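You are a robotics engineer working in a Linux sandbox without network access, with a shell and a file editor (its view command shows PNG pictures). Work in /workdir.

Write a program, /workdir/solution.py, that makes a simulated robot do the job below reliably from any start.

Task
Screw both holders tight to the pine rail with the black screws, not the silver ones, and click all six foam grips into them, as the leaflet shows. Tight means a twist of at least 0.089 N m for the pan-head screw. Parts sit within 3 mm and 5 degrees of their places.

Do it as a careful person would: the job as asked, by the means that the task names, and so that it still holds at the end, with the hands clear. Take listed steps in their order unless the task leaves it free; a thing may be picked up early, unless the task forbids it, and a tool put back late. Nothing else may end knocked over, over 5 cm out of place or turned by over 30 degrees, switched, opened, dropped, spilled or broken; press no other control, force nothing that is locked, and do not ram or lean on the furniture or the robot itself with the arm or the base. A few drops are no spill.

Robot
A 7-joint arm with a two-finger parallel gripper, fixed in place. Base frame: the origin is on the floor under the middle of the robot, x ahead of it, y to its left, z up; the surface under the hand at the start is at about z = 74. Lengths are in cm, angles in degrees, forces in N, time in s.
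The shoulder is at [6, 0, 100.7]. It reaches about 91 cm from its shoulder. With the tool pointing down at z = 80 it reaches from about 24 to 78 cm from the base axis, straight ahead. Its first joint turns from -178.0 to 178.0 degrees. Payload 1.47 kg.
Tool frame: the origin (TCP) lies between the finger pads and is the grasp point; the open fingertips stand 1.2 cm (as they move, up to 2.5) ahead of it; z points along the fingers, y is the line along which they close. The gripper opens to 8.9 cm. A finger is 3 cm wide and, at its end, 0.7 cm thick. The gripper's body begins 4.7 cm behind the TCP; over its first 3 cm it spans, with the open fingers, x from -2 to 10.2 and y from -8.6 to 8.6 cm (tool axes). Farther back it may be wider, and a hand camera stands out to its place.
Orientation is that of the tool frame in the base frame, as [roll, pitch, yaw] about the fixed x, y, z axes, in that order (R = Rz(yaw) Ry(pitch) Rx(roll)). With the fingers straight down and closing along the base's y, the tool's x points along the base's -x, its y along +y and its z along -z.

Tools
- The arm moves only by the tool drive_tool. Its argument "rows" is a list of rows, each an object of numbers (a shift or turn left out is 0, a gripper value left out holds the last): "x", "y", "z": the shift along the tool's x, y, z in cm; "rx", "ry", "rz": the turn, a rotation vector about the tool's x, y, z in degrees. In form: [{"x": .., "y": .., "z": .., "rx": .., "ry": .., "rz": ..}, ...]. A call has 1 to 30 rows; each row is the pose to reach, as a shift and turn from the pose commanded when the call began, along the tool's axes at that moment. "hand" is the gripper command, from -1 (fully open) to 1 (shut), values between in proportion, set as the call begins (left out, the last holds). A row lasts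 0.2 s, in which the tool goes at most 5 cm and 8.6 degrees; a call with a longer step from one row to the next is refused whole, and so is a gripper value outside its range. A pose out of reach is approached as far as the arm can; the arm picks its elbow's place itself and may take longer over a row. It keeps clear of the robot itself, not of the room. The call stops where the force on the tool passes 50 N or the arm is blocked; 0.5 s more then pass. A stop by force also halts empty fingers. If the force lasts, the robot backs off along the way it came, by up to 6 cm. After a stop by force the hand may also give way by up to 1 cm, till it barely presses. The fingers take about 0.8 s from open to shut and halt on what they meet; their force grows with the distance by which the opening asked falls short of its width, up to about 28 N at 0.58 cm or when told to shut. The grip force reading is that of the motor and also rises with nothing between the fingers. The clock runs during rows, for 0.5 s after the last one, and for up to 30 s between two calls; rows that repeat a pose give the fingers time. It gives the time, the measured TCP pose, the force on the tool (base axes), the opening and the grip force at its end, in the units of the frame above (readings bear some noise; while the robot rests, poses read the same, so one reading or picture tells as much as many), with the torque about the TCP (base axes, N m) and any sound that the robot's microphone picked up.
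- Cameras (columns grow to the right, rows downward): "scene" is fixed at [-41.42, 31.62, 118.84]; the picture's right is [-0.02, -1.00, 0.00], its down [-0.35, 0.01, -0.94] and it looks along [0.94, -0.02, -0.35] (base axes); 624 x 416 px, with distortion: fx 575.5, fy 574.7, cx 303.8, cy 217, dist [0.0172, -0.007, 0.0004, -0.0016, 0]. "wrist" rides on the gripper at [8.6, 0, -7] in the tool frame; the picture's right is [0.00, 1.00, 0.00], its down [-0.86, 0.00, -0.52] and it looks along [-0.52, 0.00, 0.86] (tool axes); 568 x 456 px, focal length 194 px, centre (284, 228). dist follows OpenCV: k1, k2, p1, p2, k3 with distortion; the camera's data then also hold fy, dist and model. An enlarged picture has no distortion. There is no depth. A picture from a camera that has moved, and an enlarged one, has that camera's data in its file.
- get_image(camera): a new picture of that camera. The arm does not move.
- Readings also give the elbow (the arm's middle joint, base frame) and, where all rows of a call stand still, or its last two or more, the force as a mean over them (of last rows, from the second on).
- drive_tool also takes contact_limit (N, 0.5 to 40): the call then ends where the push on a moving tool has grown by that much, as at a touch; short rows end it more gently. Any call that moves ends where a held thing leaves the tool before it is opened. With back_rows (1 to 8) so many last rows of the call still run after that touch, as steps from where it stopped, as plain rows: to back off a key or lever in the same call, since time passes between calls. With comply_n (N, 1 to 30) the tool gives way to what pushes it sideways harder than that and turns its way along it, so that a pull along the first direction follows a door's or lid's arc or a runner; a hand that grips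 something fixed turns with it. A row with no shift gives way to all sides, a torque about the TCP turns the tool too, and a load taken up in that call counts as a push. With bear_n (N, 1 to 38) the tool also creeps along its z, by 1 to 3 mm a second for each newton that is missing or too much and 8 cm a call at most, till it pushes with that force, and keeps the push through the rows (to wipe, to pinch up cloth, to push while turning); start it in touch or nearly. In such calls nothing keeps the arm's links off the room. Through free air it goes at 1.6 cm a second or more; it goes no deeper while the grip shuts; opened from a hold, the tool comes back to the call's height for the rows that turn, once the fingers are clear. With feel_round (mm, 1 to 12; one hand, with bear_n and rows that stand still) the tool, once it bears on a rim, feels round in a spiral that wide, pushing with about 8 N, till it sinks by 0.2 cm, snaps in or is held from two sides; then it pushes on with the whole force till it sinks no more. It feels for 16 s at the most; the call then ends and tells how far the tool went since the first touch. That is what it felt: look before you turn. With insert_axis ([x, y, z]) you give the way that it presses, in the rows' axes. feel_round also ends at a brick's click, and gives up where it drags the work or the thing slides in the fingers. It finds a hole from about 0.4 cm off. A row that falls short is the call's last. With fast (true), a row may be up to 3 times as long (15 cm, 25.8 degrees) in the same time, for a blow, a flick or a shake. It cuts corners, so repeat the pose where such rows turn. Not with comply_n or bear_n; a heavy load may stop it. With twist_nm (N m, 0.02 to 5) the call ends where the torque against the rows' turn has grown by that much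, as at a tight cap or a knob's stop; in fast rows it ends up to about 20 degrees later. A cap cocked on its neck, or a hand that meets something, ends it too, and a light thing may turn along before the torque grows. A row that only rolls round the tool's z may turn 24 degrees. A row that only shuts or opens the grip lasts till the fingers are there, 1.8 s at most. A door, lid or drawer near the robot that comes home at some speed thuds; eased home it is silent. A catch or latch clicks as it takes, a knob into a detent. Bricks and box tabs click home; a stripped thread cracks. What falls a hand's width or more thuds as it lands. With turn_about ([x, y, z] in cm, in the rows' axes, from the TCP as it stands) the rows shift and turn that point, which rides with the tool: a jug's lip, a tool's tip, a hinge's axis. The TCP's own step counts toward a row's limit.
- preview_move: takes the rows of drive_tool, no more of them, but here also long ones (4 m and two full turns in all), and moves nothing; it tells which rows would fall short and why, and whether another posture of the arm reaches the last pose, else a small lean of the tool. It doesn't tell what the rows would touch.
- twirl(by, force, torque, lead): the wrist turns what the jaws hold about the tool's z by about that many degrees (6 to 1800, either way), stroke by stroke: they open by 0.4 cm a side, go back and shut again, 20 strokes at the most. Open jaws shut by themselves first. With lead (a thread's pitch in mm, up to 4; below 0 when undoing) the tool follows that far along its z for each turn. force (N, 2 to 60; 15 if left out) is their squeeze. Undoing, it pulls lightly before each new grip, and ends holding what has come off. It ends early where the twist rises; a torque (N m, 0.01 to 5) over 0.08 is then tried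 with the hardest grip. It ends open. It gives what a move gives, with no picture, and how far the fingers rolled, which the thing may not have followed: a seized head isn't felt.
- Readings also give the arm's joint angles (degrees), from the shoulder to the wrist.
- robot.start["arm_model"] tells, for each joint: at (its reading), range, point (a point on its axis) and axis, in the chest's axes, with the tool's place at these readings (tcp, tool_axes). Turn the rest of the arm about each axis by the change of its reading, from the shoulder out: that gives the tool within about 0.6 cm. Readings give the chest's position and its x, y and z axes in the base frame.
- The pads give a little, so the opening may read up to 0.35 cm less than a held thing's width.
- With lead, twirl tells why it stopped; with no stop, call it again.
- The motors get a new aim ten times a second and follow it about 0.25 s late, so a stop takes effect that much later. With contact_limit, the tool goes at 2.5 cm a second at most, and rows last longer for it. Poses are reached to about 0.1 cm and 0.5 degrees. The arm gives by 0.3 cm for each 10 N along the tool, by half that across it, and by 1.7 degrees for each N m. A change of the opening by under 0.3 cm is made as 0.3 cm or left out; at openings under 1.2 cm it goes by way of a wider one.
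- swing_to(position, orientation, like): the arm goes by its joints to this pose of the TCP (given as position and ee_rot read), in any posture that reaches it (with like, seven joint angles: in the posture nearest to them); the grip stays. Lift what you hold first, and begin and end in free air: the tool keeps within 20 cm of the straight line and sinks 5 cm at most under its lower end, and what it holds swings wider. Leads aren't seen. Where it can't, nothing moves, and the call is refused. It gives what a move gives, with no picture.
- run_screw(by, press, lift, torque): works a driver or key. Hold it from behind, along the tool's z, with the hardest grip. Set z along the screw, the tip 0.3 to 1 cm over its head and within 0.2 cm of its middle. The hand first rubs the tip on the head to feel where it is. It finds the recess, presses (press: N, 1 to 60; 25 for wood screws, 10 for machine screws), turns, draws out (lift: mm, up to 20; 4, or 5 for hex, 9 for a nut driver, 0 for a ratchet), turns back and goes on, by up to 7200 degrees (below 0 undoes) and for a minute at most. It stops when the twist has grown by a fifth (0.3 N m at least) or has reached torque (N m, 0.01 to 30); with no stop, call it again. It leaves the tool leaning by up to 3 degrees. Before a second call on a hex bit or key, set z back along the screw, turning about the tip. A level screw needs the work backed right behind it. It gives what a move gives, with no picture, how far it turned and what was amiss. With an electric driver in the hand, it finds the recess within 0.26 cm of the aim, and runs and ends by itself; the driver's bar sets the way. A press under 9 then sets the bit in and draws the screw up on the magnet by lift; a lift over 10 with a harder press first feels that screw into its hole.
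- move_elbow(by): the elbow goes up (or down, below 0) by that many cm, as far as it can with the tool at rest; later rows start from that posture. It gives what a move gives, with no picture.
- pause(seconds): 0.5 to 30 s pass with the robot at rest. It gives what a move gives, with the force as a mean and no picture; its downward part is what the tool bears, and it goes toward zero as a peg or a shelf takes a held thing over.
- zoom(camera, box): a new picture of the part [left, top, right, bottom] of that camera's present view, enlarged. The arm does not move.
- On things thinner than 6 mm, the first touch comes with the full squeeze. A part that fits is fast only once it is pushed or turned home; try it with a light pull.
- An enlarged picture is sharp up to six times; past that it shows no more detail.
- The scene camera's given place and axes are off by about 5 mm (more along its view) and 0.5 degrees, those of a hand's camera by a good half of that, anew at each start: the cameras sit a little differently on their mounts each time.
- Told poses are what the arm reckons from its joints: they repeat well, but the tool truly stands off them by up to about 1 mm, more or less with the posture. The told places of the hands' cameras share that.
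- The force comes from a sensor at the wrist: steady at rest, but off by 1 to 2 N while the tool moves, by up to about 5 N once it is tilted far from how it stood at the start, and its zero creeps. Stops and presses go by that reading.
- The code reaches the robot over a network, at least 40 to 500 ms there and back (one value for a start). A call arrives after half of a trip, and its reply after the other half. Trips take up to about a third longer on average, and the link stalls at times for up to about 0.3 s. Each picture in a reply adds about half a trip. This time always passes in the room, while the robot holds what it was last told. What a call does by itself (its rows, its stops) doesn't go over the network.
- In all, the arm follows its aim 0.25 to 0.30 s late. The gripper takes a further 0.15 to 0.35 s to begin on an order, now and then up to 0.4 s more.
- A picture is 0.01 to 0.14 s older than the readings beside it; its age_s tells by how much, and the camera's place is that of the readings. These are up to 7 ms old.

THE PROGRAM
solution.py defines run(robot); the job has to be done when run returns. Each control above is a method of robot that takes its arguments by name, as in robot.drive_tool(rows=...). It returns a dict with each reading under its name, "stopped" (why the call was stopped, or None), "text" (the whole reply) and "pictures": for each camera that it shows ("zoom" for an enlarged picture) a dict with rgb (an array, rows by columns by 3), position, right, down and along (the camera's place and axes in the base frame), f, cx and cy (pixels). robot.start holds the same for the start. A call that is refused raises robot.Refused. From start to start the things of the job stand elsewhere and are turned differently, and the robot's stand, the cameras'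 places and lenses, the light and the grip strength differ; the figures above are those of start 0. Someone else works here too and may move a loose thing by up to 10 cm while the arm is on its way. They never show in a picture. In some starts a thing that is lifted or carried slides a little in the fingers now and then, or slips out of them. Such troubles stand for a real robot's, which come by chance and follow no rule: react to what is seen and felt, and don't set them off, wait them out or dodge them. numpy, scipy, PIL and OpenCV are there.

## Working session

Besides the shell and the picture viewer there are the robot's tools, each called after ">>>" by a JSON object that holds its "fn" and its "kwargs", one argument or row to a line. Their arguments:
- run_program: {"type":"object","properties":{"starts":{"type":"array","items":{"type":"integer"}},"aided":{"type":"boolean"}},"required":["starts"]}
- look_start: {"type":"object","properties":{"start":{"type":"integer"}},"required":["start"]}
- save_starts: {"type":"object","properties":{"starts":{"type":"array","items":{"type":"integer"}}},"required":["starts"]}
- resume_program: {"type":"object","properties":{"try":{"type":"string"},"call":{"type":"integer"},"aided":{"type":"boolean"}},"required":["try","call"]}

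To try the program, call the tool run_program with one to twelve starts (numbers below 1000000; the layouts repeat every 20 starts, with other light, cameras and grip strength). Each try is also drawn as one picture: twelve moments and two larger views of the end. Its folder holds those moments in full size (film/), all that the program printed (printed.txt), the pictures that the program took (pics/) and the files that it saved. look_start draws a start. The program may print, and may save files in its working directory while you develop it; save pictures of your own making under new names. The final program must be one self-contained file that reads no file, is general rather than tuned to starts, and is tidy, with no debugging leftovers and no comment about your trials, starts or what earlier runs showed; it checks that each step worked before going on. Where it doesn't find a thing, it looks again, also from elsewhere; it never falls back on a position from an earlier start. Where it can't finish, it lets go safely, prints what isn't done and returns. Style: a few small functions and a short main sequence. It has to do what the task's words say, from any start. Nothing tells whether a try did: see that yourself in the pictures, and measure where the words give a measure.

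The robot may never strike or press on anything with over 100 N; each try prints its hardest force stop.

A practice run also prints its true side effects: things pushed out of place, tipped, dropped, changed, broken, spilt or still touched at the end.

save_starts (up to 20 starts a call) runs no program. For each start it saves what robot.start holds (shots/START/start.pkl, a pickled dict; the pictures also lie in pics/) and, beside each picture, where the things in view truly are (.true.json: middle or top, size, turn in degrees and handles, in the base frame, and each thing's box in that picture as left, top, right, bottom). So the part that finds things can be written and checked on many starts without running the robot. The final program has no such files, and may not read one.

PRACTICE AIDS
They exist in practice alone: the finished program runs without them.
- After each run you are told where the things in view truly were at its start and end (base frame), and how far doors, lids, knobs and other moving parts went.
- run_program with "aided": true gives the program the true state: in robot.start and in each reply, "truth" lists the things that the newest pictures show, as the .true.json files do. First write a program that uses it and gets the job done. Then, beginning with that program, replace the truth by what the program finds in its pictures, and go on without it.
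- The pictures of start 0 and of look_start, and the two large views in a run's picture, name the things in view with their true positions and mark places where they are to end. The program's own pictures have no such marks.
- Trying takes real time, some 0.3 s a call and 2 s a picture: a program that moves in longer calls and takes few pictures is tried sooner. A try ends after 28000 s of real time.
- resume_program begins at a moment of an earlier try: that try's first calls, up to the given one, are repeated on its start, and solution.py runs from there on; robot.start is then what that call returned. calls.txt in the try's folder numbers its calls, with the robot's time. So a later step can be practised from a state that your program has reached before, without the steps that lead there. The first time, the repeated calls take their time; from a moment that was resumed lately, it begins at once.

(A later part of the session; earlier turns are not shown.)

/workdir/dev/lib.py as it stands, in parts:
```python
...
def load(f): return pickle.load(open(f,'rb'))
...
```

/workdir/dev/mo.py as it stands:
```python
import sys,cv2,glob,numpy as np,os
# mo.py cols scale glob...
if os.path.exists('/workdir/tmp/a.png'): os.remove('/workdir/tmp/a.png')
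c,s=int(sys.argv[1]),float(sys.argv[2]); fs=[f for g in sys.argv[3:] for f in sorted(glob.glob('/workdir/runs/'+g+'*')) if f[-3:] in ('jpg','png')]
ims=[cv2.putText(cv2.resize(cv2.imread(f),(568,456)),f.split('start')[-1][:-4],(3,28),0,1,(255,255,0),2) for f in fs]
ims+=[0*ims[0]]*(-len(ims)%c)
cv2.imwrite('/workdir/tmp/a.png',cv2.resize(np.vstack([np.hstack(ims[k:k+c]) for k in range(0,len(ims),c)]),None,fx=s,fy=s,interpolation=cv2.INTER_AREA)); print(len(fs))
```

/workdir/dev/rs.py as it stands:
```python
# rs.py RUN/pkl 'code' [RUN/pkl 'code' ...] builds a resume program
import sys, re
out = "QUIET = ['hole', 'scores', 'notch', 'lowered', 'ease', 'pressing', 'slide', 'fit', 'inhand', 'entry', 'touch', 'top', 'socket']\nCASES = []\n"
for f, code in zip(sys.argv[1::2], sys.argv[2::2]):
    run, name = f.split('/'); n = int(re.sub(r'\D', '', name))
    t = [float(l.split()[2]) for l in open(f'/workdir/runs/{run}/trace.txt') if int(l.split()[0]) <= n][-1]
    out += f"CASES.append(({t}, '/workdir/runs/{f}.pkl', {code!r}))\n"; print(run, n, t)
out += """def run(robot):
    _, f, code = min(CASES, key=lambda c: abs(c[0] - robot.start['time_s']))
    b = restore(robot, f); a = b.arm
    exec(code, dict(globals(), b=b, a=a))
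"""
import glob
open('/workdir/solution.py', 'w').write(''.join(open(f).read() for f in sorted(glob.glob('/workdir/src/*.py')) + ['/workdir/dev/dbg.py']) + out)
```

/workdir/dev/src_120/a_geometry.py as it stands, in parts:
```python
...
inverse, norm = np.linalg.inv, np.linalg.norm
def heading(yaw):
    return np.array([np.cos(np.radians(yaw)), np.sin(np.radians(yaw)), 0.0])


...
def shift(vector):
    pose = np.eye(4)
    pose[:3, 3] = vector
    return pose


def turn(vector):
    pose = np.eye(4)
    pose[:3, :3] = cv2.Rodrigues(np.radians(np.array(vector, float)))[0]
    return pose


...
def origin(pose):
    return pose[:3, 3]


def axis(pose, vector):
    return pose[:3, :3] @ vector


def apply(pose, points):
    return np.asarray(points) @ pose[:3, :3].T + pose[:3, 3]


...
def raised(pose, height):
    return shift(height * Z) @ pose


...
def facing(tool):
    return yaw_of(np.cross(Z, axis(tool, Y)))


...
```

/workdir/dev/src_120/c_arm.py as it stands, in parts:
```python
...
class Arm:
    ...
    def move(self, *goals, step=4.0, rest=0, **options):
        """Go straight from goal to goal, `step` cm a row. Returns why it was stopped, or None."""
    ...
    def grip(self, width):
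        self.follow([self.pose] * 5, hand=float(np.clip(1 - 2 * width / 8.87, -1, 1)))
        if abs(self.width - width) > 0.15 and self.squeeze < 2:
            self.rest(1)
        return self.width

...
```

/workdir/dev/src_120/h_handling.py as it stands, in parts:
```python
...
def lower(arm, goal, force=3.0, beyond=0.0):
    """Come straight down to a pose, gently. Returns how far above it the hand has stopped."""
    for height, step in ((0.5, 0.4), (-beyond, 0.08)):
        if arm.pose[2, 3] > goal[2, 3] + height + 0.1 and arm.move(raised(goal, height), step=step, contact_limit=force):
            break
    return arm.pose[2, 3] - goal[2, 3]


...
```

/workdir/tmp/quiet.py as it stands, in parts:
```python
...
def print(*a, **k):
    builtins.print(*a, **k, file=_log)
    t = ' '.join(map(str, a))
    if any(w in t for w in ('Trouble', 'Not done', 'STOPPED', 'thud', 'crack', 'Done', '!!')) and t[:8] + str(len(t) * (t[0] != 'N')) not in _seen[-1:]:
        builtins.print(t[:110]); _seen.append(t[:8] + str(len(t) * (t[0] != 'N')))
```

```bash
cd /workdir && cat src/a_geometry.py src/b_shapes.py src/e_space.py
```

```text
"""Screw two holders to the pine rail and click six foam grips into them.

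The hand camera finds the rail, is calibrated on the rail's holes and looks over the bench. The holders go into their
recesses; the black screws are stood in their holes and driven with the electric screwdriver till its clutch clicks;
the foam grips are set into their pockets and pressed till they snap. A step that fails is tried again after a new look.
"""
import contextlib
import itertools
import re
from collections import Counter, namedtuple

import cv2
import numpy as np
from scipy.optimize import least_squares
from scipy.spatial.transform import Rotation

# ---------------------------------------------------------------- geometry
# Lengths are in cm, angles in degrees; a pose is a 4 x 4 matrix.

X, Y, Z = np.eye(3)
inverse, norm = np.linalg.inv, np.linalg.norm


def heading(yaw):
    return np.array([np.cos(np.radians(yaw)), np.sin(np.radians(yaw)), 0.0])


def yaw_of(vector):
    return np.degrees(np.arctan2(vector[1], vector[0]))


def wrap(angle, period=360):
    return (angle + period / 2) % period - period / 2


def shift(vector):
    pose = np.eye(4)
    pose[:3, 3] = vector
    return pose


def turn(vector):
    pose = np.eye(4)
    pose[:3, :3] = cv2.Rodrigues(np.radians(np.array(vector, float)))[0]
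    return pose


def turn_of(pose):
    return Rotation.from_matrix(pose[:3, :3]).as_rotvec(degrees=True)


def origin(pose):
    return pose[:3, 3]


def axis(pose, vector):
    return pose[:3, :3] @ vector


def apply(pose, points):
    return np.asarray(points) @ pose[:3, :3].T + pose[:3, 3]


def level(point, yaw):
    return shift(point) @ turn(yaw * Z)


def raised(pose, height):
    return shift(height * Z) @ pose


def hand_at(point, yaw, lean=0.0, spot=(0, 0, 0)):
    """Tool pose with its `spot` at `point`, the camera side toward `yaw`, the fingers leaning that way."""
    return level(point, yaw) @ turn(180 * X) @ turn(lean * Y) @ shift(-np.array(spot))


def facing(tool):
    return yaw_of(np.cross(Z, axis(tool, Y)))


def gap(one, other):
    return norm(origin(one) - origin(other))


def between(start, goal, step):
    """Poses on the straight way to the goal, at most `step` cm and 8 degrees apart."""
    way, spin = origin(goal) - origin(start), turn_of(inverse(start) @ goal)
    count = int(max(norm(way) / step, norm(spin) / 8)) + 1
    return [shift(way * k / count) @ start @ turn(spin * k / count) for k in range(1, count + 1)]


def box(xs, ys, zs):
    return np.array(list(itertools.product(xs, ys, zs)), float)


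def prism(outline, ys):
    return np.array([(x, y, z) for x, z in outline for y in ys], float)


def lathe(*rings):
    return np.array([radius * heading(a) + z * Z for radius, z in rings for a in range(0, 360, 20)])


# ---------------------------------------------------------------- shapes, as lists of convex pieces

# The rail's frame: x along it to the right, y away from the robot, z up from the bench top.
BENCH_HEIGHT, RAIL_TOP, SEAT = 74.0, 3.8, 3.5
HOLDER_AT, HOLE_AT, SLOT_AT = (-11.5, 11.5), (-9.3, 9.3), (-5.2, 0.0, 5.2)
HOLES = [np.array([holder + hole, 0, SEAT]) for holder in HOLDER_AT for hole in HOLE_AT]
JIG = [box((-26.2, 26.2), (-6.5, 6.5), (0, .6))] + [box((s * 19, s * 26.2), (-6.5, 6.5), (0, 1.7)) for s in (-1, 1)]
RAIL = [box((-24, 24), (-4.45, 4.45), (0, RAIL_TOP))]
# What stands round the jig: the bench top, the carton, the screw block, the wall and the next workplace.
BENCH_TOP = box((-58, 52), (-27, 38), (-10, -.3))
STATION = [box((-42.2, -31.7), (-22, -14), (0, 1.6)), box((26.8, 40.2), (-16.9, -13.1), (0, 2.2)),
           box((52.8, 70), (-90, 90), (-10, 90)), box((-99, -59), (-24, 3), (0, 5))]
# Where things may stand before the bench has been looked over.
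UNSEEN = [box((-58, 52), (-27, 38), (0, 6.5)), box((-58, 52), (12, 38), (0, 27)), box((27.5, 52), (-27, 38), (0, 23))]
# Where the hand goes to look at the rail's holes: point, yaw, lean, and the holes' numbers.
SIGHTINGS = [((0, -8, 24), 90, 15, (0, 1, 2, 3)), ((-14, 0, 13), 180, 0, (0,)), ((4.5, 0, 11), 180, 0, (1, 2)),
             ((-3, 0, 14), 180, -20, (1, 2)), ((6, -2, 12), 165, 35, (1, 2)), ((-6, -2, 12), 15, 35, (1, 2)),
             ((-4.5, 0, 11), 0, 0, (1, 2)), ((3, 0, 14), 0, -20, (1, 2)), ((13, 0, 13), 0, 0, (3,))]
HOME, NEXT_LEAFLET = hand_at((0, -12, 26), 90, 15), shift((-51, 20, 0))
# A leaflet's origin is the middle of its lower edge; its sheet leans back along y.
SHEET, SHEET_LEAN = [box((-21, 21), (0, 29.7), (-5, 0))], turn(62 * X)
# A holder's origin is under its middle.
HOLDER_TOP, TAB, SLOT_FLOOR, FOAM_TOP = 6.0, 0.4, 1.7, 5.9
HOLDER = [box((-10.4, 10.4), (-1.7, 1.7), (0, TAB)), box((-7.45, 7.45), (-1.7, 1.7), (0, SLOT_FLOOR))] + [
    box((side * a, side * b), (-1.7, 1.7), (0, HOLDER_TOP))
    for side in (-1, 1) for a, b in ((1.15, 4.05), (6.35, 7.45))]
SUNK_HOLDER = [np.maximum(piece, (-99, -99, RAIL_TOP - SEAT)) for piece in HOLDER]
# A foam grip's origin is its middle; z points to the notch, y runs along the notch.
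FOAM = [prism([(side * x, z) for side in (-1, 1) for x, z in ((1.15, -2.1), (1.3, -1.95), (1.3, 2.1))], (-1.4, 1.4))]
# A screw's origin is the middle of its head; z points away from the tip.
SCREW_TIP = 1.78
SCREW = [lathe((.45, -.19), (.45, .1), (.36, .2)), lathe((.235, -.19), (.235, -1.66), (.16, -SCREW_TIP))]
PILOT_HOLE, SCREW_HEAD = [lathe((.278, 0))], [lathe((.29, .2)), lathe((.365, .2))]
# The driver's origin is the tip of its bit; z points up the handle.
HANDLE = [np.array([16.6 * Z + corner * ((1.55, 1.55, 4.9) + 0.5 * way / norm(way))
                    for corner in box(*[(-1, 1)] * 3) for way in box(*[(0, 1)] * 3)[1:]])]
BIT = [lathe((.05, .06), (.25, .7), (.29, 1.1), (.29, 1.5))]
DRIVER = HANDLE + BIT + [lathe((.33, 1.5), (.33, 8.6)), lathe((.8, 8.6), (3.2, 9.7), (3.2, 10.7))]
# Its block, in the frame of the driver as it stands in the block's socket.
DRIVER_REST, BLOCK_TOP = 0.6, 6.4
TOOL_BLOCK, SOCKET = [box((-5.25, 5.25), (-3.5, 3.5), (-DRIVER_REST, BLOCK_TOP))], [lathe((.56, BLOCK_TOP))]


def fingertip(width):
    """How far the fingertips stand ahead of the TCP at an opening."""
    return np.interp(width, (0, 2.8, 4, 6, 7.5, 8.87), (2.5, 2.52, 2.44, 2.12, 1.72, 1.2))


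def hand_shape(width):
    inner, tip = width / 2, fingertip(width)
    pieces = [prism(((-2.2, -4.7), (2.2, -4.7), (3.7, -15), (-3.7, -15)), (-5.1, 5.1))]
    for side in (-1, 1):
        plate = ((-1.5, tip - 3.8), (1.5, tip - 3.8), (1.5, tip - .2), (1.3, tip), (-1.3, tip), (-1.5, tip - .2))
        knuckle = box((-.7, .7), (inner * .77 + 5.3,), (tip - 6.2, tip - 7.2))
        pieces += [piece * (1, side, 1) for piece in (
            prism(plate, (inner, inner + .7)),
            box((-.75, .75), (inner + .7, inner + 1.4), (tip - 3.8, tip - .8)),
            box((-1.3, 1.3), (inner + .2, inner + 1.7), (tip - 3.8, tip - 7)),
            np.vstack([knuckle, box((-.8, .8), (inner + 1.5,), (tip - 3.9, tip - 7.2))]))]
    return pieces


# The camera and the socket on the other side of the hand, which the camera does not see.
HAND_BACK = [prism(((7.6, -8), (9.6, -6.5), (10.9, -8.7), (3.7, -15)), (-1.6, 1.6)),
             box((-5.6, -3), (-1.7, 1.7), (-12, -8.2))]


def cloud(shape):
    """Points on the edges and diagonals of a shape's pieces."""
    pairs = np.array([pair for piece in shape for pair in itertools.combinations(piece[::len(piece) // 14 + 1], 2)])
    return np.vstack(shape + [pairs[:, 0] * part + pairs[:, 1] * (1 - part) for part in (.25, .5, .75)])


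# ---------------------------------------------------------------- free space


class Space:
    """Tells where the hand can be among `things`, at one opening and with a load (points in the tool frame)."""

    def __init__(self, chain, things, width, load=np.zeros((0, 3))):
        pieces = [(piece, pose) for shape, pose in things for piece in shape]
        self.frames = np.array([inverse(pose @ shift((piece.min(0) + piece.max(0)) / 2)) for piece, pose in pieces])
        self.halves = np.array([np.ptp(piece, axis=0) / 2 for piece, _ in pieces])
        self.chain, self.hand = chain, np.vstack([cloud(hand_shape(width) + HAND_BACK), load])
        self.margins = 0.15 + 0.07 * np.maximum(fingertip(width) - self.hand[:, 2], 0)

    def distances(self, points, boxes=slice(None)):
        frames = self.frames[boxes]
        return (abs(frames[:, :3, :3] @ points.T + frames[:, :3, 3:]) - self.halves[boxes, :, None]).max(1)

    def room(self, pose):
        """What the hand has to spare at a pose."""
        near = self.distances(apply(pose, [-4 * Z]))[:, 0] < norm(self.hand + 4 * Z, axis=1).max() + 3
        return (self.distances(apply(pose, self.hand), near) - self.margins).min(initial=3)

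    def in_sight(self, point, eye):
        return self.distances(point + np.geomspace(0.02, 1, 30)[:, None] * (eye - point)).min() > 0.15

    def links_clear(self, joints):
        pose, points, _ = self.chain.forward(joints)
        bends = [points[3], points[5], points[6], apply(pose, -19 * Z)]
        return self.distances(np.vstack([np.linspace(*link, 7) for link in zip(bends, bends[1:])])).min() > 5.5

    def posture(self, pose, spare=0.0, headroom=0.0):
        """Joint angles for a free pose from which the hand can also rise by `headroom`, or None."""
        joints = self.chain.posture(pose) if self.room(pose) > spare else None
        if joints is None or self.chain.solve(raised(pose, headroom), joints) is None or not self.links_clear(joints):
            return None
        return joints

    def allows(self, pose, spare=0.0, headroom=6.0):
        return self.posture(pose, spare, headroom) is not None

    def route(self, start, first, goal, last):
        """The lowest free way from one posture to another, as poses (up, across and down), or None."""
        count = int(max(gap(start, goal) / 3, abs(last - first).max() / 8)) + 2
        parts = np.linspace(0, 1, count)
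        postures = [first + (last - first) * part for part in parts]
        turns = [self.chain.forward(joints)[0] for joints in postures]
        inward = Z - 0.7 * heading(yaw_of(origin(start) + origin(goal)))
        for height, bow in ((0, 0), (7, 0), (11, 0), (15, 0), (19, 0), (11, 7), (15, 8), (19, 10), (11, 20), (22, 22)):
            ends = [np.maximum(origin(pose), (-999, -999, BENCH_HEIGHT + height)) for pose in (start, goal)]
            points = [ends[0] + (ends[1] - ends[0]) * k + bow * inward * (1 - (2 * k - 1) ** 4) for k in parts]
            poses = [shift(point - origin(pose)) @ pose for point, pose in zip(points, turns)]
            if all(self.room(pose) > 0.8 for pose in poses[1:-1]):
                solved = (self.chain.solve(pose, joints) for pose, joints in zip(poses, postures))
                if all(joints is not None and self.links_clear(joints) for joints in solved):
                    return [shift(ends[0] - origin(start)) @ start, *poses[1:-1], shift(ends[1] - origin(goal)) @ goal, goal]
        return None
```

```bash
cd /workdir && python dev/mo.py 4 0.6 121_start89/head0525 121_start90/head0266 121_start91/head0320 121_start93/head0361 121_start89/head0494 121_start90/head0219 121_start91/head0270 121_start98/head0376; python - <<'E'
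import pickle,sys,glob
sys.path.insert(0,'/workdir/dev')
import os; os.chdir('/workdir/tmp')
from lib import *
for r,n in (('89',525),('90',266),('91',320),('93',361),('98',427),('98',527),('89',494),('90',219),('98',376),('98',239)):
    d=pickle.load(open(f'/workdir/runs/121_start{r}/head{n:04d}.pkl','rb')); p=pickle.load(open(f'/workdir/runs/121_start{r}/phead{n:04d}.pkl','rb'))
    print(r,n,round(facing(d['tool'])), (d['eye']-origin(p)).round(1), axis(d['tool'],Z).round(2))
E
```

```text
8
89 525 153 [-10.6   5.9   7.9] [ 0.25 -0.19 -0.95]
90 266 159 [-11.4   4.2   7.5] [ 0.31 -0.1  -0.94]
91 320 153 [-11.2   5.    7.8] [ 0.31 -0.11 -0.95]
93 361 153 [-10.4   5.4   8.1] [ 0.27 -0.15 -0.95]
98 427 135 [-9.   8.3  7.5] [ 0.26 -0.24 -0.94]
98 527 135 [-8.8  8.4  7.7] [ 0.23 -0.25 -0.94]
89 494 -63 [  5.4 -11.    7.6] [-0.14  0.3  -0.94]
90 219 -63 [  5.5 -10.8   7.5] [-0.14  0.3  -0.94]
98 376 -63 [  5.8 -10.6   7.9] [-0.15  0.29 -0.95]
98 239 135 [-8.6  8.4  8. ] [ 0.2  -0.26 -0.94]
```

View /workdir/tmp/a.png

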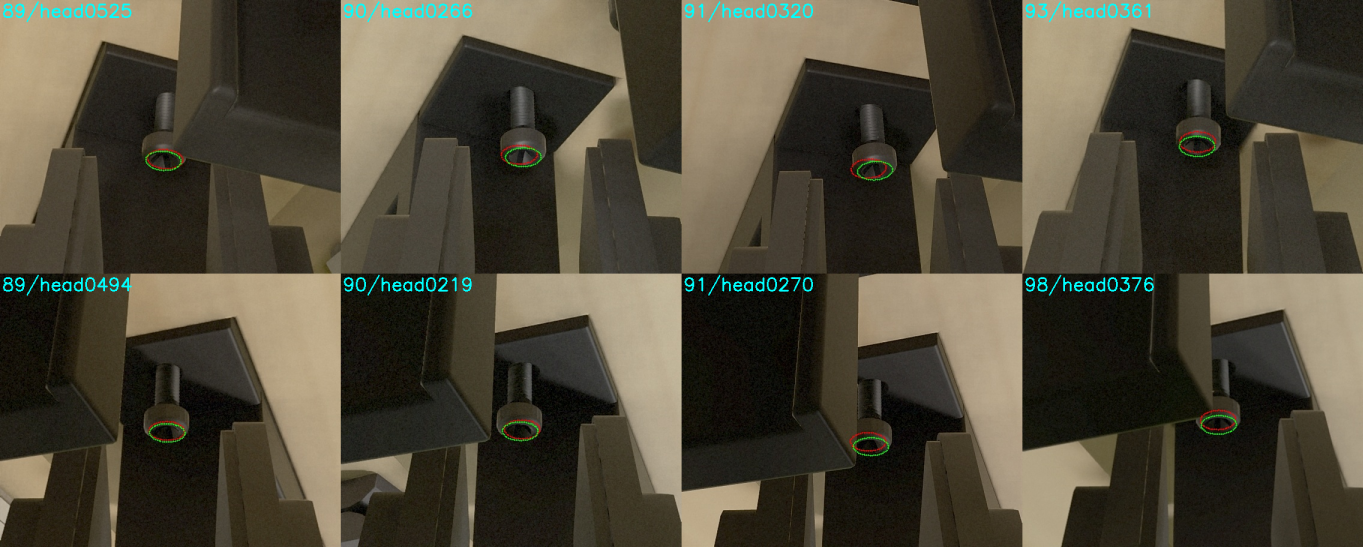

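```bash
cd /workdir && cat > solution.py <<'E'
import numpy as np
def run(robot):
    def show(tag, r):
        print(tag, r['time_s'], r['position'], r['force'], r['wrist_torque'], r['gripper_width'], r['finger_force'], r['stopped'], [l for l in r['text'].split('\n') if l.startswith('heard')])
    show('start', robot.start)
    r = robot.drive_tool(rows=[{}] * 5, hand=0.5716); show('open', r)
    r = robot.zoom(camera='wrist', box=[237, 220, 331, 296])
    print([(t['name'], t['centre'], t.get('tilt')) for t in r['truth'] if 'pan-head' in t['name']])
E
```

```text
(no output)
```

>>> {"fn": "resume_program", "kwargs": {
  "try": "121_start98",
  "call": 235,
  "aided": true
}}

```text
start 98: the program ran to its end; ended at 357 s after 2 calls; force stops 1, the hardest at 171 N; side effects: none; picture: runs/122_start98/film.png
truly, at the start (base frame, cm): three-slot holder middle [18.8, 69.6, 77.0], turned -138.0 degrees; three-slot holder middle [43.8, 22.0, 77.0], turned -78.0 degrees; foam grip middle [30.4, 63.3, 75.3], turned 69.0 degrees; foam grip middle [22.1, 57.5, 75.3], turned 175.0 degrees; foam grip middle [36.9, 72.1, 75.3], turned 129.0 degrees; foam grip middle [52.6, 64.8, 75.3], turned -57.0 degrees; foam grip middle [31.6, 39.5, 75.3], turned -24.0 degrees; foam grip middle [22.9, 42.8, 75.3], turned -65.0 degrees; rack top rail middle [52.5, 35.1, 75.9], turned -45.0 degrees; screw block middle [65.6, 0.8, 75.1], turned -45.0 degrees; boxed screw middle [14.3, 46.5, 74.7], turned 85.0 degrees; boxed screw middle [16.2, 48.4, 74.7], turned -147.0 degrees
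truly, at the end (base frame, cm): three-slot holder middle [60.7, 26.9, 80.5], turned 135.0 degrees; three-slot holder middle [44.5, 43.2, 80.7], turned -46.0 degrees; foam grip middle [30.4, 63.3, 75.3], turned 69.0 degrees; foam grip middle [22.1, 57.5, 75.3], turned 175.0 degrees; foam grip middle [36.9, 72.1, 75.3], turned 129.0 degrees; foam grip middle [52.6, 64.8, 75.3], turned -57.0 degrees; foam grip middle [31.5, 39.5, 75.3], turned -24.0 degrees; foam grip middle [22.9, 42.8, 75.3], turned -65.0 degrees; pan-head screw middle [32.2, 34.7, 74.3], turned 58.0 degrees; boxed screw middle [16.2, 48.4, 74.7], turned -147.0 degrees; rack top rail middle [52.6, 35.1, 75.9], turned -45.0 degrees; boxed screw middle [14.3, 46.5, 74.7], turned 85.0 degrees; screw carton middle [13.6, 48.6, 74.8], turned -41.0 degrees; boxed screw middle [13.1, 50.8, 74.7], turned -88.0 degrees; boxed screw middle [11.4, 49.1, 74.7], turned -102.0 degrees; leaflet middle [75.1, 40.9, 87.3], turned -51.0 degrees
truly, parts that move: way bar (green end pushed in: it drives in; red: o slides from -5 (shut) to 5 (open) mm: 5 at the start, 5 to 5 on the way, 5 at the end; electric cross screwdriver shaft turns from 0 (shut) to 360 (open) degrees: 0 at the start, 0 to 0 on the way, 0 at the end
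start 354.9 [36.58, 51.04, 80.96] [0.0, 0.0, 0.2] [0.06, -0.12, 0.03] 0.93 20.5 stopped in row 7: the force on the tool changed by as much as was asked; the commanded pose now lies on the row's line, as far along as the tool got []
open 356.1 [36.33, 51.0, 80.66] [-3.5, 1.0, 1.8] [0.11, -0.21, 0.08] 1.52 0.0 stopped in row 1: the force on the tool passed its limit at 171 N (the readings are from after the stop); the commanded pose is now the measured one ['heard: thud']
[]
```

```bash
cd /workdir && cat > tmp/t1.py <<'E'
import numpy as np
def show(tag, r):
    print(tag, r['time_s'], r['position'], r['force'], r['wrist_torque'], r['gripper_width'], r['finger_force'], (r['stopped'] or '')[:70], [l for l in r['text'].split('\n') if l.startswith('heard')])
def see(robot):
    r = robot.zoom(camera='wrist', box=[237, 226, 331, 302])
    print([(t['name'][:6], t['centre'], t.get('tilt'), t.get('yaw')) for t in r['truth'] if 'pan-head' in t['name'] or 'holder' in t['name']])
H = lambda w: 1 - 2 * w / 8.87
E
cat tmp/t1.py - > solution.py <<'E'
def run(robot):
    see(robot)
    r = robot.drive_tool(rows=[{}] * 10); show('rest', r)
    see(robot)
    r = robot.drive_tool(rows=[{}] * 5, hand=H(1.25)); show('open', r)
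    see(robot)
    r = robot.drive_tool(rows=[{}] * 5, hand=H(1.9)); show('open', r)
    see(robot)
E
```

```text
(no output)
```

>>> {"fn": "resume_program", "kwargs": {
  "try": "121_start98",
  "call": 235,
  "aided": true
}}

```text
start 98: the program ran to its end; ended at 363 s after 7 calls; force stops 0; side effects: none; picture: runs/123_start98/film.png
truly, at the start (base frame, cm): three-slot holder middle [18.8, 69.6, 77.0], turned -138.0 degrees; three-slot holder middle [43.8, 22.0, 77.0], turned -78.0 degrees; foam grip middle [30.4, 63.3, 75.3], turned 69.0 degrees; foam grip middle [22.1, 57.5, 75.3], turned 175.0 degrees; foam grip middle [36.9, 72.1, 75.3], turned 129.0 degrees; foam grip middle [52.6, 64.8, 75.3], turned -57.0 degrees; foam grip middle [31.6, 39.5, 75.3], turned -24.0 degrees; foam grip middle [22.9, 42.8, 75.3], turned -65.0 degrees; rack top rail middle [52.5, 35.1, 75.9], turned -45.0 degrees; screw block middle [65.6, 0.8, 75.1], turned -45.0 degrees; boxed screw middle [14.3, 46.5, 74.7], turned 85.0 degrees; boxed screw middle [16.2, 48.4, 74.7], turned -147.0 degrees
truly, at the end (base frame, cm): three-slot holder middle [60.6, 27.0, 80.5], turned 135.0 degrees; three-slot holder middle [44.4, 43.3, 80.5], turned -45.0 degrees; foam grip middle [30.4, 63.3, 75.3], turned 69.0 degrees; foam grip middle [22.1, 57.5, 75.3], turned 175.0 degrees; foam grip middle [36.9, 72.1, 75.3], turned 129.0 degrees; foam grip middle [52.6, 64.8, 75.3], turned -57.0 degrees; foam grip middle [31.6, 39.5, 75.3], turned -24.0 degrees; foam grip middle [22.9, 42.8, 75.3], turned -65.0 degrees; pan-head screw middle [37.1, 50.3, 78.2], turned 50.0 degrees; boxed screw middle [16.2, 48.4, 74.7], turned -147.0 degrees; rack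 top rail middle [52.5, 35.1, 75.9], turned -45.0 degrees; boxed screw middle [14.3, 46.5, 74.7], turned 85.0 degrees; screw carton middle [13.6, 48.6, 74.8], turned -41.0 degrees; boxed screw middle [13.1, 50.8, 74.7], turned -88.0 degrees; boxed screw middle [11.4, 49.1, 74.7], turned -102.0 degrees; leaflet middle [75.1, 40.9, 87.3], turned -51.0 degrees
[('three-', [60.6, 27.0, 80.5], 0, 135.0), ('three-', [44.4, 43.3, 80.5], 0, -45.0), ('pan-he', [37.7, 49.8, 78.7], 3, 161.0)]
rest 358.0 [36.59, 51.03, 80.98] [-0.8, -0.4, 0.2] [0.05, -0.11, 0.02] 0.93 20.7  []
[('three-', [60.6, 27.0, 80.5], 0, 135.0), ('three-', [44.4, 43.3, 80.5], 0, -45.0), ('pan-he', [37.7, 49.8, 78.7], 3, 161.0)]
open 360.5 [36.59, 51.03, 80.99] [-0.9, -0.3, 0.2] [0.04, -0.12, 0.02] 1.29 0.1  []
[('three-', [60.6, 27.0, 80.5], 0, 135.0), ('three-', [44.4, 43.3, 80.5], 0, -45.0), ('pan-he', [37.1, 50.3, 78.2], 87, 50.0)]
open 362.8 [36.59, 51.03, 80.98] [-0.7, -0.4, 0.2] [0.05, -0.1, 0.02] 1.89 0.1  []
[('three-', [60.6, 27.0, 80.5], 0, 135.0), ('three-', [44.4, 43.3, 80.5], 0, -45.0), ('pan-he', [37.1, 50.3, 78.2], 87, 50.0)]
```

```bash
cd /workdir && python dev/mo.py 2 1 123_start98/pics/
```

```text
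4
```

View /workdir/tmp/a.png

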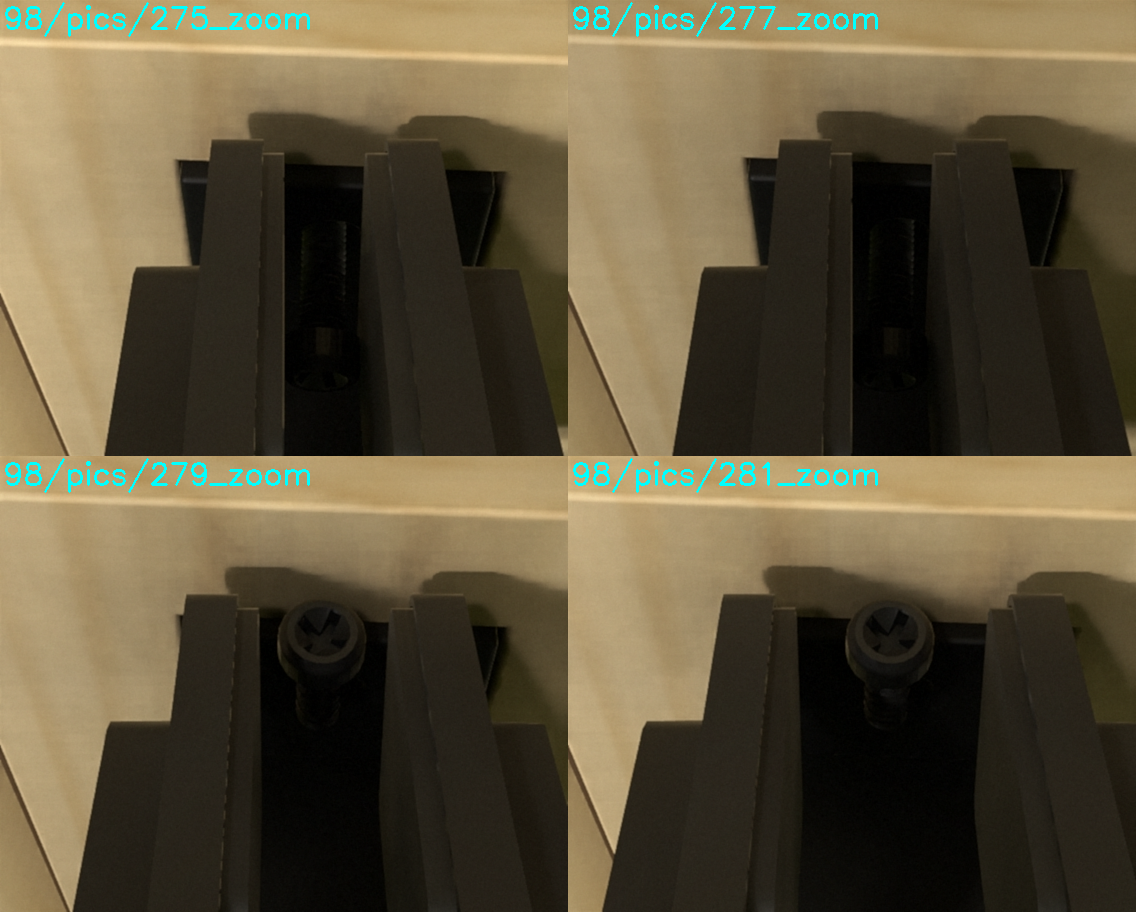

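```bash
cd /workdir && cat >> tmp/t1.py <<'E'
from scipy.spatial.transform import Rotation
def go(robot, r, d, n=4, **k):
    v = Rotation.from_euler('xyz', r['ee_rot'], degrees=True).inv().apply(d)
    return robot.drive_tool(rows=[dict(zip('xyz', v.tolist()))] * n, **k)
E
cat tmp/t1.py - > solution.py <<'E'
def run(robot):
    r = robot.start
    for k in range(4):
        r = go(robot, r, (0, 0, -0.1)); show('down', r)
        see(robot)
    r = robot.drive_tool(rows=[{}] * 5, hand=H(1.9)); show('open', r)
    see(robot)
E
```

```text
(no output)
```

>>> {"fn": "resume_program", "kwargs": {
  "try": "121_start98",
  "call": 235,
  "aided": true
}}

```text
start 98: the program ran to its end; ended at 365 s after 10 calls; force stops 0; side effects: hr rail is still touched; picture: runs/124_start98/film.png
truly, at the start (base frame, cm): three-slot holder middle [18.8, 69.6, 77.0], turned -138.0 degrees; three-slot holder middle [43.8, 22.0, 77.0], turned -78.0 degrees; foam grip middle [30.4, 63.3, 75.3], turned 69.0 degrees; foam grip middle [22.1, 57.5, 75.3], turned 175.0 degrees; foam grip middle [36.9, 72.1, 75.3], turned 129.0 degrees; foam grip middle [52.6, 64.8, 75.3], turned -57.0 degrees; foam grip middle [31.6, 39.5, 75.3], turned -24.0 degrees; foam grip middle [22.9, 42.8, 75.3], turned -65.0 degrees; rack top rail middle [52.5, 35.1, 75.9], turned -45.0 degrees; screw block middle [65.6, 0.8, 75.1], turned -45.0 degrees; boxed screw middle [14.3, 46.5, 74.7], turned 85.0 degrees; boxed screw middle [16.2, 48.4, 74.7], turned -147.0 degrees
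truly, at the end (base frame, cm): three-slot holder middle [60.6, 27.1, 80.5], turned 135.0 degrees; three-slot holder middle [44.4, 43.3, 80.5], turned -45.0 degrees; foam grip middle [30.4, 63.3, 75.3], turned 69.0 degrees; foam grip middle [22.1, 57.5, 75.3], turned 175.0 degrees; foam grip middle [36.9, 72.1, 75.3], turned 129.0 degrees; foam grip middle [52.6, 64.8, 75.3], turned -57.0 degrees; foam grip middle [31.6, 39.5, 75.3], turned -24.0 degrees; foam grip middle [22.9, 42.8, 75.3], turned -65.0 degrees; pan-head screw middle [37.7, 49.8, 78.5], turned 163.0 degrees; boxed screw middle [16.2, 48.4, 74.7], turned -147.0 degrees; rack top rail middle [52.5, 35.2, 75.9], turned -45.0 degrees; boxed screw middle [14.3, 46.5, 74.7], turned 85.0 degrees; screw carton middle [13.6, 48.6, 74.8], turned -41.0 degrees; boxed screw middle [13.1, 50.8, 74.7], turned -88.0 degrees; boxed screw middle [11.4, 49.1, 74.7], turned -102.0 degrees; leaflet middle [75.1, 40.9, 87.3], turned -51.0 degrees
down 356.5 [36.61, 51.09, 80.85] [0.6, 1.1, 0.4] [0.09, -0.15, 0.05] 0.93 20.7  []
[('three-', [60.7, 27.1, 80.5], 0, 135.0), ('three-', [44.4, 43.3, 80.5], 0, -45.0), ('pan-he', [37.7, 49.8, 78.7], 0, 161.0)]
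down 358.4 [36.59, 51.07, 80.75] [-0.6, -0.4, 0.4] [0.05, -0.07, 0.01] 0.93 21.3  []
[('three-', [60.6, 27.1, 80.5], 0, 135.0), ('three-', [44.4, 43.3, 80.5], 0, -45.0), ('pan-he', [37.8, 49.8, 78.6], 1, 166.0)]
down 360.3 [36.61, 51.06, 80.67] [-0.9, -0.5, 0.2] [0.06, -0.11, 0.02] 0.93 21.1  []
[('three-', [60.6, 27.1, 80.5], 0, 135.0), ('three-', [44.4, 43.3, 80.5], 0, -45.0), ('pan-he', [37.8, 49.8, 78.5], 0, 166.0)]
down 362.2 [36.61, 51.08, 80.63] [-0.8, -0.4, 1.6] [0.09, -0.13, 0.03] 0.93 20.5  []
[('three-', [60.6, 27.1, 80.5], 0, 135.0), ('three-', [44.4, 43.3, 80.5], 0, -45.0), ('pan-he', [37.7, 49.8, 78.5], 0, 166.0)]
open 364.7 [36.55, 50.99, 80.68] [-1.7, -0.7, 1.8] [0.1, -0.1, 0.04] 1.89 0.0  []
[('three-', [60.6, 27.1, 80.5], 0, 135.0), ('three-', [44.4, 43.3, 80.5], 0, -45.0), ('pan-he', [37.7, 49.8, 78.5], 0, 163.0)]
```

```bash
cd /workdir && cat > tmp/cyc.py <<'E'
rng = np.random.default_rng(SEED)
P = a.pose.copy(); P[:3, 3] = (36.6, 51.07, 80.72)
S = np.array([37.75, 49.8, 0])
def home(free):
    for k in range(5):
        push = a.force - free
        if push[2] > 1.2: break
        a.move(shift([*(0.02 * push[:2]), -0.1]) @ a.pose, rest=3)
    return k, push
a.move(raised(P, 0.9), step=.5, rest=3); free = a.force
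lower(a, P, 2.5, 0.0); home(free); a.grip(1.9)
out = []
for n in range(COUNT):
    Q = shift(S) @ turn(rng.uniform(-12, 12) * Z) @ shift(-S) @ raised(P, rng.uniform(0, .2))
    a.move(Q, rest=2); w = a.grip(0)
    if w < .8: print('!! lost', n, w); break
    if a.move(raised(Q, 0.9), step=.15, contact_limit=15): print('!! holds', n); a.grip(1.9); continue
    Q = shift([*rng.normal(0, .07, 2), 0]) @ shift(S) @ turn(rng.uniform(-12, 12) * Z) @ shift(-S) @ Q
    for c in range(8):
        aim = shift(.06 * np.sqrt(c) * heading(137.5 * c)) @ Q
        a.move(raised(aim, 0.9), step=.5, rest=3); free = a.force
        above = lower(a, aim, 2.5, 0.2)
        if above < .28: break
    k = home(free)[0] if PRESS else 0
    z = a.pose[2, 3] - aim[2, 3]
    a.grip(1.9)
    f = norm(a.force - free)
    print(n, w, c, round(above, 2), k, round(z, 2), round(f, 1), file=open('cyc.txt', 'a'))
    if a.stopped: print('!! stop', n, a.stopped); break
print('Done', n)
E
python dev/rs.py 121_start98/stage210 "SEED, COUNT, PRESS = 0, 100, 0
$(cat tmp/cyc.py)"
```

```text
121_start98 210 311.9
```

>>> {"fn": "resume_program", "kwargs": {
  "try": "121_start98",
  "call": 235,
  "aided": true
}}

```text
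start 98: the program ran to its end; ended at 1816 s after 833 calls; force stops 0; side effects: hr screw3 is still touched; picture: runs/125_start98/film.png
truly, at the start (base frame, cm): three-slot holder middle [18.8, 69.6, 77.0], turned -138.0 degrees; three-slot holder middle [43.8, 22.0, 77.0], turned -78.0 degrees; foam grip middle [30.4, 63.3, 75.3], turned 69.0 degrees; foam grip middle [22.1, 57.5, 75.3], turned 175.0 degrees; foam grip middle [36.9, 72.1, 75.3], turned 129.0 degrees; foam grip middle [52.6, 64.8, 75.3], turned -57.0 degrees; foam grip middle [31.6, 39.5, 75.3], turned -24.0 degrees; foam grip middle [22.9, 42.8, 75.3], turned -65.0 degrees; rack top rail middle [52.5, 35.1, 75.9], turned -45.0 degrees; screw block middle [65.6, 0.8, 75.1], turned -45.0 degrees; boxed screw middle [14.3, 46.5, 74.7], turned 85.0 degrees; boxed screw middle [16.2, 48.4, 74.7], turned -147.0 degrees
truly, at the end (base frame, cm): three-slot holder middle [60.5, 26.9, 80.5], turned 135.0 degrees; three-slot holder middle [44.3, 43.3, 80.5], turned -45.0 degrees; foam grip middle [30.4, 63.3, 75.3], turned 69.0 degrees; foam grip middle [22.1, 57.5, 75.3], turned 175.0 degrees; foam grip middle [36.9, 72.1, 75.3], turned 129.0 degrees; foam grip middle [52.6, 64.8, 75.3], turned -57.0 degrees; foam grip middle [31.6, 39.5, 75.3], turned -24.0 degrees; foam grip middle [22.9, 42.8, 75.3], turned -65.0 degrees; boxed screw middle [16.2, 48.4, 74.7], turned -147.0 degrees; rack top rail middle [52.4, 35.2, 75.9], turned -45.0 degrees; boxed screw middle [14.3, 46.5, 74.7], turned 85.0 degrees; screw carton middle [13.6, 48.6, 74.8], turned -41.0 degrees; boxed screw middle [13.1, 50.8, 74.7], turned -88.0 degrees; boxed screw middle [11.4, 49.1, 74.7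], turned -102.0 degrees; leaflet middle [75.1, 40.9, 87.3], turned -51.0 degrees; folding card middle [34.8, 95.2, 87.3], turned -45.0 degrees
!! lost 93 0.0
Done 93
```

```bash
cd /workdir; cat runs/125_start98/cyc.txt | paste - - - - | tail -25
```

```text
0 0.89 0 -0.07 0 -0.07 1.5	1 0.89 0 0.2 0 0.2 0.2	2 0.93 0 0.17 0 0.17 0.3	3 0.93 0 -0.07 0 -0.07 0.4
4 0.89 0 -0.07 0 -0.07 0.2	5 0.89 0 0.05 0 0.05 0.9	6 0.93 0 0.06 0 0.06 0.5	7 0.93 0 -0.06 0 -0.06 0.3
8 0.93 0 0.1 0 0.1 0.1	9 0.93 0 0.01 0 0.01 0.9	10 0.93 0 -0.02 0 -0.02 0.1	11 0.93 0 0.02 0 0.02 0.4
12 0.89 0 -0.04 0 -0.04 0.3	13 0.93 0 -0.06 0 -0.06 0.4	14 0.93 0 -0.08 0 -0.08 0.3	15 0.93 2 -0.02 0 -0.02 0.4
16 0.89 1 0.2 0 0.2 0.2	17 0.89 0 -0.04 0 -0.04 0.3	18 0.89 2 0.22 0 0.22 0.1	19 0.89 0 -0.12 0 -0.12 1.1
20 0.93 0 -0.06 0 -0.06 0.3	21 0.89 3 0.0 0 0.0 0.3	22 0.89 0 -0.02 0 -0.02 0.2	23 0.89 5 0.2 0 0.2 5.0
24 0.93 0 0.06 0 0.06 6.3	25 0.89 7 0.68 0 0.68 6.3	26 0.89 0 0.2 0 0.2 6.3	27 0.89 4 0.07 0 0.07 4.4
28 0.93 0 -0.02 0 -0.02 0.5	29 0.89 3 0.14 0 0.14 0.4	30 0.93 0 0.02 0 0.02 0.2	31 0.89 2 0.0 0 0.0 0.3
32 0.93 0 -0.05 0 -0.05 0.5	33 0.93 0 0.04 0 0.04 0.3	34 0.89 0 -0.04 0 -0.04 0.2	35 0.89 0 0.05 0 0.05 0.3
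36 0.89 0 -0.01 0 -0.01 0.4	37 0.89 0 0.1 0 0.1 5.3	38 0.89 7 0.68 0 0.68 5.6	39 0.93 0 0.19 0 0.19 6.2
40 0.93 1 -0.07 0 -0.07 0.5	41 0.93 0 0.05 0 0.05 0.5	42 0.89 2 0.06 0 0.06 0.2	43 0.93 0 0.01 0 0.01 0.2
44 0.93 1 0.07 0 0.07 0.4	45 0.93 0 -0.04 0 -0.04 0.4	46 0.89 0 0.03 0 0.03 1.3	47 0.89 3 0.06 0 0.06 0.1
48 0.93 0 0.19 0 0.19 0.4	49 0.93 0 -0.01 0 -0.01 0.3	50 0.93 0 0.02 0 0.02 0.3	51 0.89 0 -0.06 0 -0.06 0.5
52 0.93 0 0.02 0 0.02 0.6	53 0.89 0 -0.0 0 -0.0 0.3	54 0.93 0 0.09 0 0.09 4.6	55 0.89 0 0.12 0 0.12 0.3
56 0.89 0 0.02 0 0.02 0.2	57 0.89 0 0.04 0 0.04 0.4	58 0.93 0 0.04 0 0.04 1.0	59 0.93 0 -0.02 0 -0.02 0.5
60 0.89 0 -0.03 0 -0.03 0.1	61 0.89 0 -0.04 0 -0.04 0.4	62 0.93 0 0.02 0 0.02 0.3	63 0.89 0 0.11 0 0.11 0.8
64 0.93 0 0.07 0 0.07 0.6	65 0.93 1 -0.08 0 -0.08 0.4	66 0.89 0 -0.08 0 -0.08 0.8	67 0.93 0 -0.05 0 -0.05 0.4
68 0.93 1 -0.02 0 -0.02 0.2	69 0.89 0 0.08 0 0.08 0.3	70 0.93 1 -0.07 0 -0.07 0.2	71 0.93 0 0.16 0 0.16 0.5
72 0.93 0 0.15 0 0.15 0.3	73 0.89 0 0.19 0 0.19 0.1	74 0.93 0 -0.07 0 -0.07 0.3	75 0.93 2 -0.08 0 -0.08 0.2
76 0.89 0 0.09 0 0.09 0.5	77 0.89 0 0.0 0 0.0 0.1	78 0.89 0 0.07 0 0.07 0.8	79 0.89 0 0.04 0 0.04 0.3
80 0.89 0 0.07 0 0.07 0.3	81 0.89 5 -0.1 0 -0.1 0.1	82 0.89 0 0.2 0 0.2 0.2	83 0.93 3 0.05 0 0.05 0.4
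84 0.93 0 0.01 0 0.01 0.3	85 0.93 0 0.14 0 0.14 0.2	86 0.93 0 0.03 0 0.03 0.3	87 0.93 0 -0.01 0 -0.01 0.3
88 0.93 0 0.13 0 0.13 6.8	89 0.89 7 0.62 0 0.62 7.3	90 0.93 0 0.07 0 0.07 6.0	91 0.93 7 0.92 0 0.92 6.1
92 0.89 0 0.14 0 0.14 7.1			
```

```bash
cd /workdir; n=$(grep -n "h0.571" runs/125_start98/trace.txt | sed -n 25p | cut -d: -f1); sed -n "$((n-4)),$((n+14))p" runs/125_start98/trace.txt | cut -c1-120; echo; for k in 39 56 90; do n=$(grep -n "h0.571" runs/125_start98/trace.txt | sed -n ${k}p | cut -d: -f1); sed -n "$((n-2)),$((n+4))p" runs/125_start98/trace.txt | cut -c1-120; echo; done; tail -4 runs/125_start98/trace.txt | cut -c1-120
```

```text
204 drive 715.5 n1 h c2.5 p[36.76, 51.35, 81.43] F[-0.1, -0.5, -4.7] w0.89 f20.8 stopped in row 1: the force on the tool
205 drive 717.1 n4 h c p[36.89, 51.31, 81.84] F[-2.2, 0.5, -4.4] w0.89 f20.6 
206 drive 718.2 n2 h c2.5 p[36.94, 51.23, 81.43] F[-2.3, 1.0, -4.3] w0.89 f20.3 
207 drive 721.0 n10 h c2.5 p[36.91, 51.25, 81.11] F[-1.7, -0.6, 0.2] w0.89 f21.4 stopped in row 10: the force on the too
208 drive 723.1 n5 h0.571 c p[36.91, 51.25, 81.11] F[-0.8, -0.6, 0.5] w1.89 f0.1 
209 drive 724.4 n3 h c p[36.71, 51.09, 80.8] F[-0.8, -0.5, 0.4] w1.89 f0.1 
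210 drive 726.8 n5 h1.0 c p[36.74, 51.1, 80.8] F[0.2, 0.4, 0.4] w0.93 f20.4 
211 drive 729.0 n7 h c15 p[36.79, 51.09, 81.35] F[0.7, -1.3, -5.0] w0.93 f21.1 
212 drive 730.5 n4 h c p[36.88, 51.32, 81.85] F[1.8, -1.9, -5.3] w0.89 f20.9 
213 drive 731.7 n2 h c2.5 p[36.85, 51.31, 81.34] F[0.5, -1.5, -4.0] w0.93 f21.1 
214 drive 733.5 n10 h c2.5 p[36.77, 51.34, 80.87] F[-0.3, -0.3, -4.5] w0.93 f20.6 stopped in row 6: the force on the too
215 drive 736.5 n5 h0.571 c p[36.77, 51.34, 80.86] F[-0.6, -0.9, 0.5] w1.92 f0.1 
216 drive 737.9 n3 h c p[36.71, 51.17, 81.06] F[-0.5, -0.6, 0.5] w1.92 f0.1 
217 drive 740.2 n5 h1.0 c p[36.73, 51.2, 81.06] F[-0.1, 0.1, 0.4] w0.89 f21.0 
218 drive 742.0 n5 h c15 p[36.83, 51.14, 81.67] F[0.4, 0.4, -5.1] w0.89 f20.5 
219 drive 743.5 n4 h c p[36.78, 51.1, 81.74] F[2.6, 1.0, -5.2] w0.89 f20.7 
220 drive 744.8 n1 h c2.5 p[36.73, 51.12, 81.65] F[1.4, 1.6, -4.4] w0.89 f21.4 stopped in row 1: the force on the tool c
221 drive 746.4 n4 h c p[36.66, 51.03, 81.82] F[4.0, 0.8, -4.9] w0.89 f21.0 
222 drive 747.9 n2 h c2.5 p[36.72, 51.14, 81.52] F[-0.3, 0.0, -4.4] w0.89 f21.0 stopped in row 2: the force on the tool 

340 drive 952.5 n1 h c2.5 p[36.82, 51.31, 81.51] F[1.8, 1.0, -3.3] w0.89 f20.6 
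341 drive 954.6 n11 h c2.5 p[36.78, 51.35, 81.0] F[-0.3, 2.1, -3.8] w0.89 f20.8 stopped in row 7: the force on the tool 
342 drive 957.8 n5 h0.571 c p[36.78, 51.35, 80.95] F[-0.7, -0.7, 0.0] w1.89 f0.0 
343 drive 959.4 n4 h c p[36.62, 50.91, 81.06] F[-0.6, -0.6, 0.1] w1.89 f0.0 
344 drive 961.7 n5 h1.0 c p[36.71, 50.97, 81.05] F[1.0, 1.5, 0.2] w0.89 f20.8 
345 drive 963.5 n5 h c15 p[36.69, 50.92, 81.37] F[3.6, 1.8, -5.3] w0.89 f20.9 
346 drive 965.0 n4 h c p[36.54, 50.79, 81.65] F[4.3, 0.8, -7.0] w0.89 f21.1 

493 drive 1223.3 n2 h c2.5 p[36.71, 51.11, 81.48] F[-0.3, -0.9, -4.5] w0.89 f20.6 
494 drive 1225.7 n10 h c2.5 p[36.65, 51.12, 80.97] F[-2.1, -1.1, -0.9] w0.89 f20.7 stopped in row 8: the force on the to
495 drive 1227.9 n5 h0.571 c p[36.76, 51.13, 80.94] F[-0.5, -0.6, 0.1] w1.92 f0.0 
496 drive 1229.4 n4 h c p[36.35, 50.77, 80.95] F[-0.7, -0.7, 0.3] w1.92 f0.0 
497 drive 1231.6 n5 h1.0 c p[36.37, 50.82, 80.98] F[-0.4, -0.2, 0.8] w0.89 f20.7 
498 drive 1233.5 n6 h c15 p[36.39, 50.75, 81.41] F[1.9, 2.1, -6.6] w0.89 f20.4 
499 drive 1235.3 n5 h c p[36.11, 50.61, 82.21] F[-0.4, -0.8, 0.1] w0.89 f20.9 

768 drive 1708.9 n1 h c2.5 p[36.56, 50.95, 81.43] F[1.7, -0.6, -4.4] w0.93 f20.7 
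769 drive 1711.1 n11 h c2.5 p[36.54, 50.96, 80.96] F[-0.1, 0.7, -4.5] w0.93 f20.9 stopped in row 7: the force on the too
770 drive 1714.1 n5 h0.571 c p[36.54, 50.98, 80.86] F[-0.7, -0.6, 0.0] w1.92 f0.0 
771 drive 1715.6 n4 h c p[36.73, 51.12, 80.99] F[-0.6, -0.6, 0.0] w1.92 f0.1 
772 drive 1718.0 n5 h1.0 c p[36.78, 51.12, 81.01] F[1.1, 1.1, -0.1] w0.89 f20.9 
773 drive 1719.7 n5 h c15 p[36.77, 51.07, 81.26] F[2.8, 2.0, -6.4] w0.93 f20.4 
774 drive 1721.3 n4 h c p[36.72, 51.03, 81.67] F[2.8, 0.5, -6.1] w0.89 f20.8 

828 drive 1809.6 n12 h c2.5 p[36.72, 51.21, 81.02] F[2.1, 1.0, -4.3] w0.89 f20.8 stopped in row 7: the force on the tool
829 drive 1812.6 n5 h0.571 c p[36.73, 51.22, 80.89] F[-0.4, -0.4, 0.2] w1.92 f0.1 
830 drive 1814.0 n3 h c p[36.38, 50.98, 81.28] F[-0.3, -0.5, 0.0] w1.92 f0.0 
831 drive 1816.3 n5 h1.0 c p[36.4, 51.11, 81.46] F[-0.3, -0.1, 2.9] w0.0 f16.1 
```

```bash
cd /workdir && cat > dev/relstat.py <<'E'
import re,glob,sys,numpy as np
rows=[]
for f in sorted(glob.glob('/workdir/runs/*/trace.txt')):
    r=f.split('/')[-2]
    if r.startswith('125') or (len(sys.argv)>1 and not any(r.startswith(a) for a in sys.argv[1:])): continue
    L=open(f).read().split('\n')
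    if len(L)<500 and len(sys.argv)<2: continue
    P=[]
    for l in L:
        m=re.match(r'(\d+) \w+ \S+ n\d+ h(\S*) c(\S*) p(\[.*?\]) F(\[.*?\]) w(\S+) f(\S+)',l)
        if m: P.append((int(m[1]),m[2],m[3],np.array(eval(m[4])),np.array(eval(m[5])),float(m[6])))
    for i,p in enumerate(P[:-1]):
        if p[1].startswith('0.57') and 80.3<p[3][2]<81.5 and P[i-1][2]=='2.5':
            rows.append((r,p[0],np.linalg.norm(p[4]-P[i-3][4]),np.linalg.norm(P[i+1][4]-P[i-3][4]),P[i-1][4]-P[i-3][4],P[i-1][3][2],P[i-1][5]))
print(len(rows))
for r in rows:
    if r[2]>2 or r[3]>2: print(r)
print(np.percentile([r[5] for r in rows],(5,25,50,75,95)))
E
python dev/relstat.py
```

```text
383
('116_start77', 452, np.float64(3.3075670817082456), np.float64(2.920616373302047), array([ 1.8, -1.1, -1. ]), np.float64(80.89), 0.88)
('121_start98', 236, np.float64(3.556683848755748), np.float64(0.412310562561766), array([ 0.7,  0.6, -0.1]), np.float64(80.94), 0.93)
[80.781 80.88  80.93  81.    81.1  ]
```

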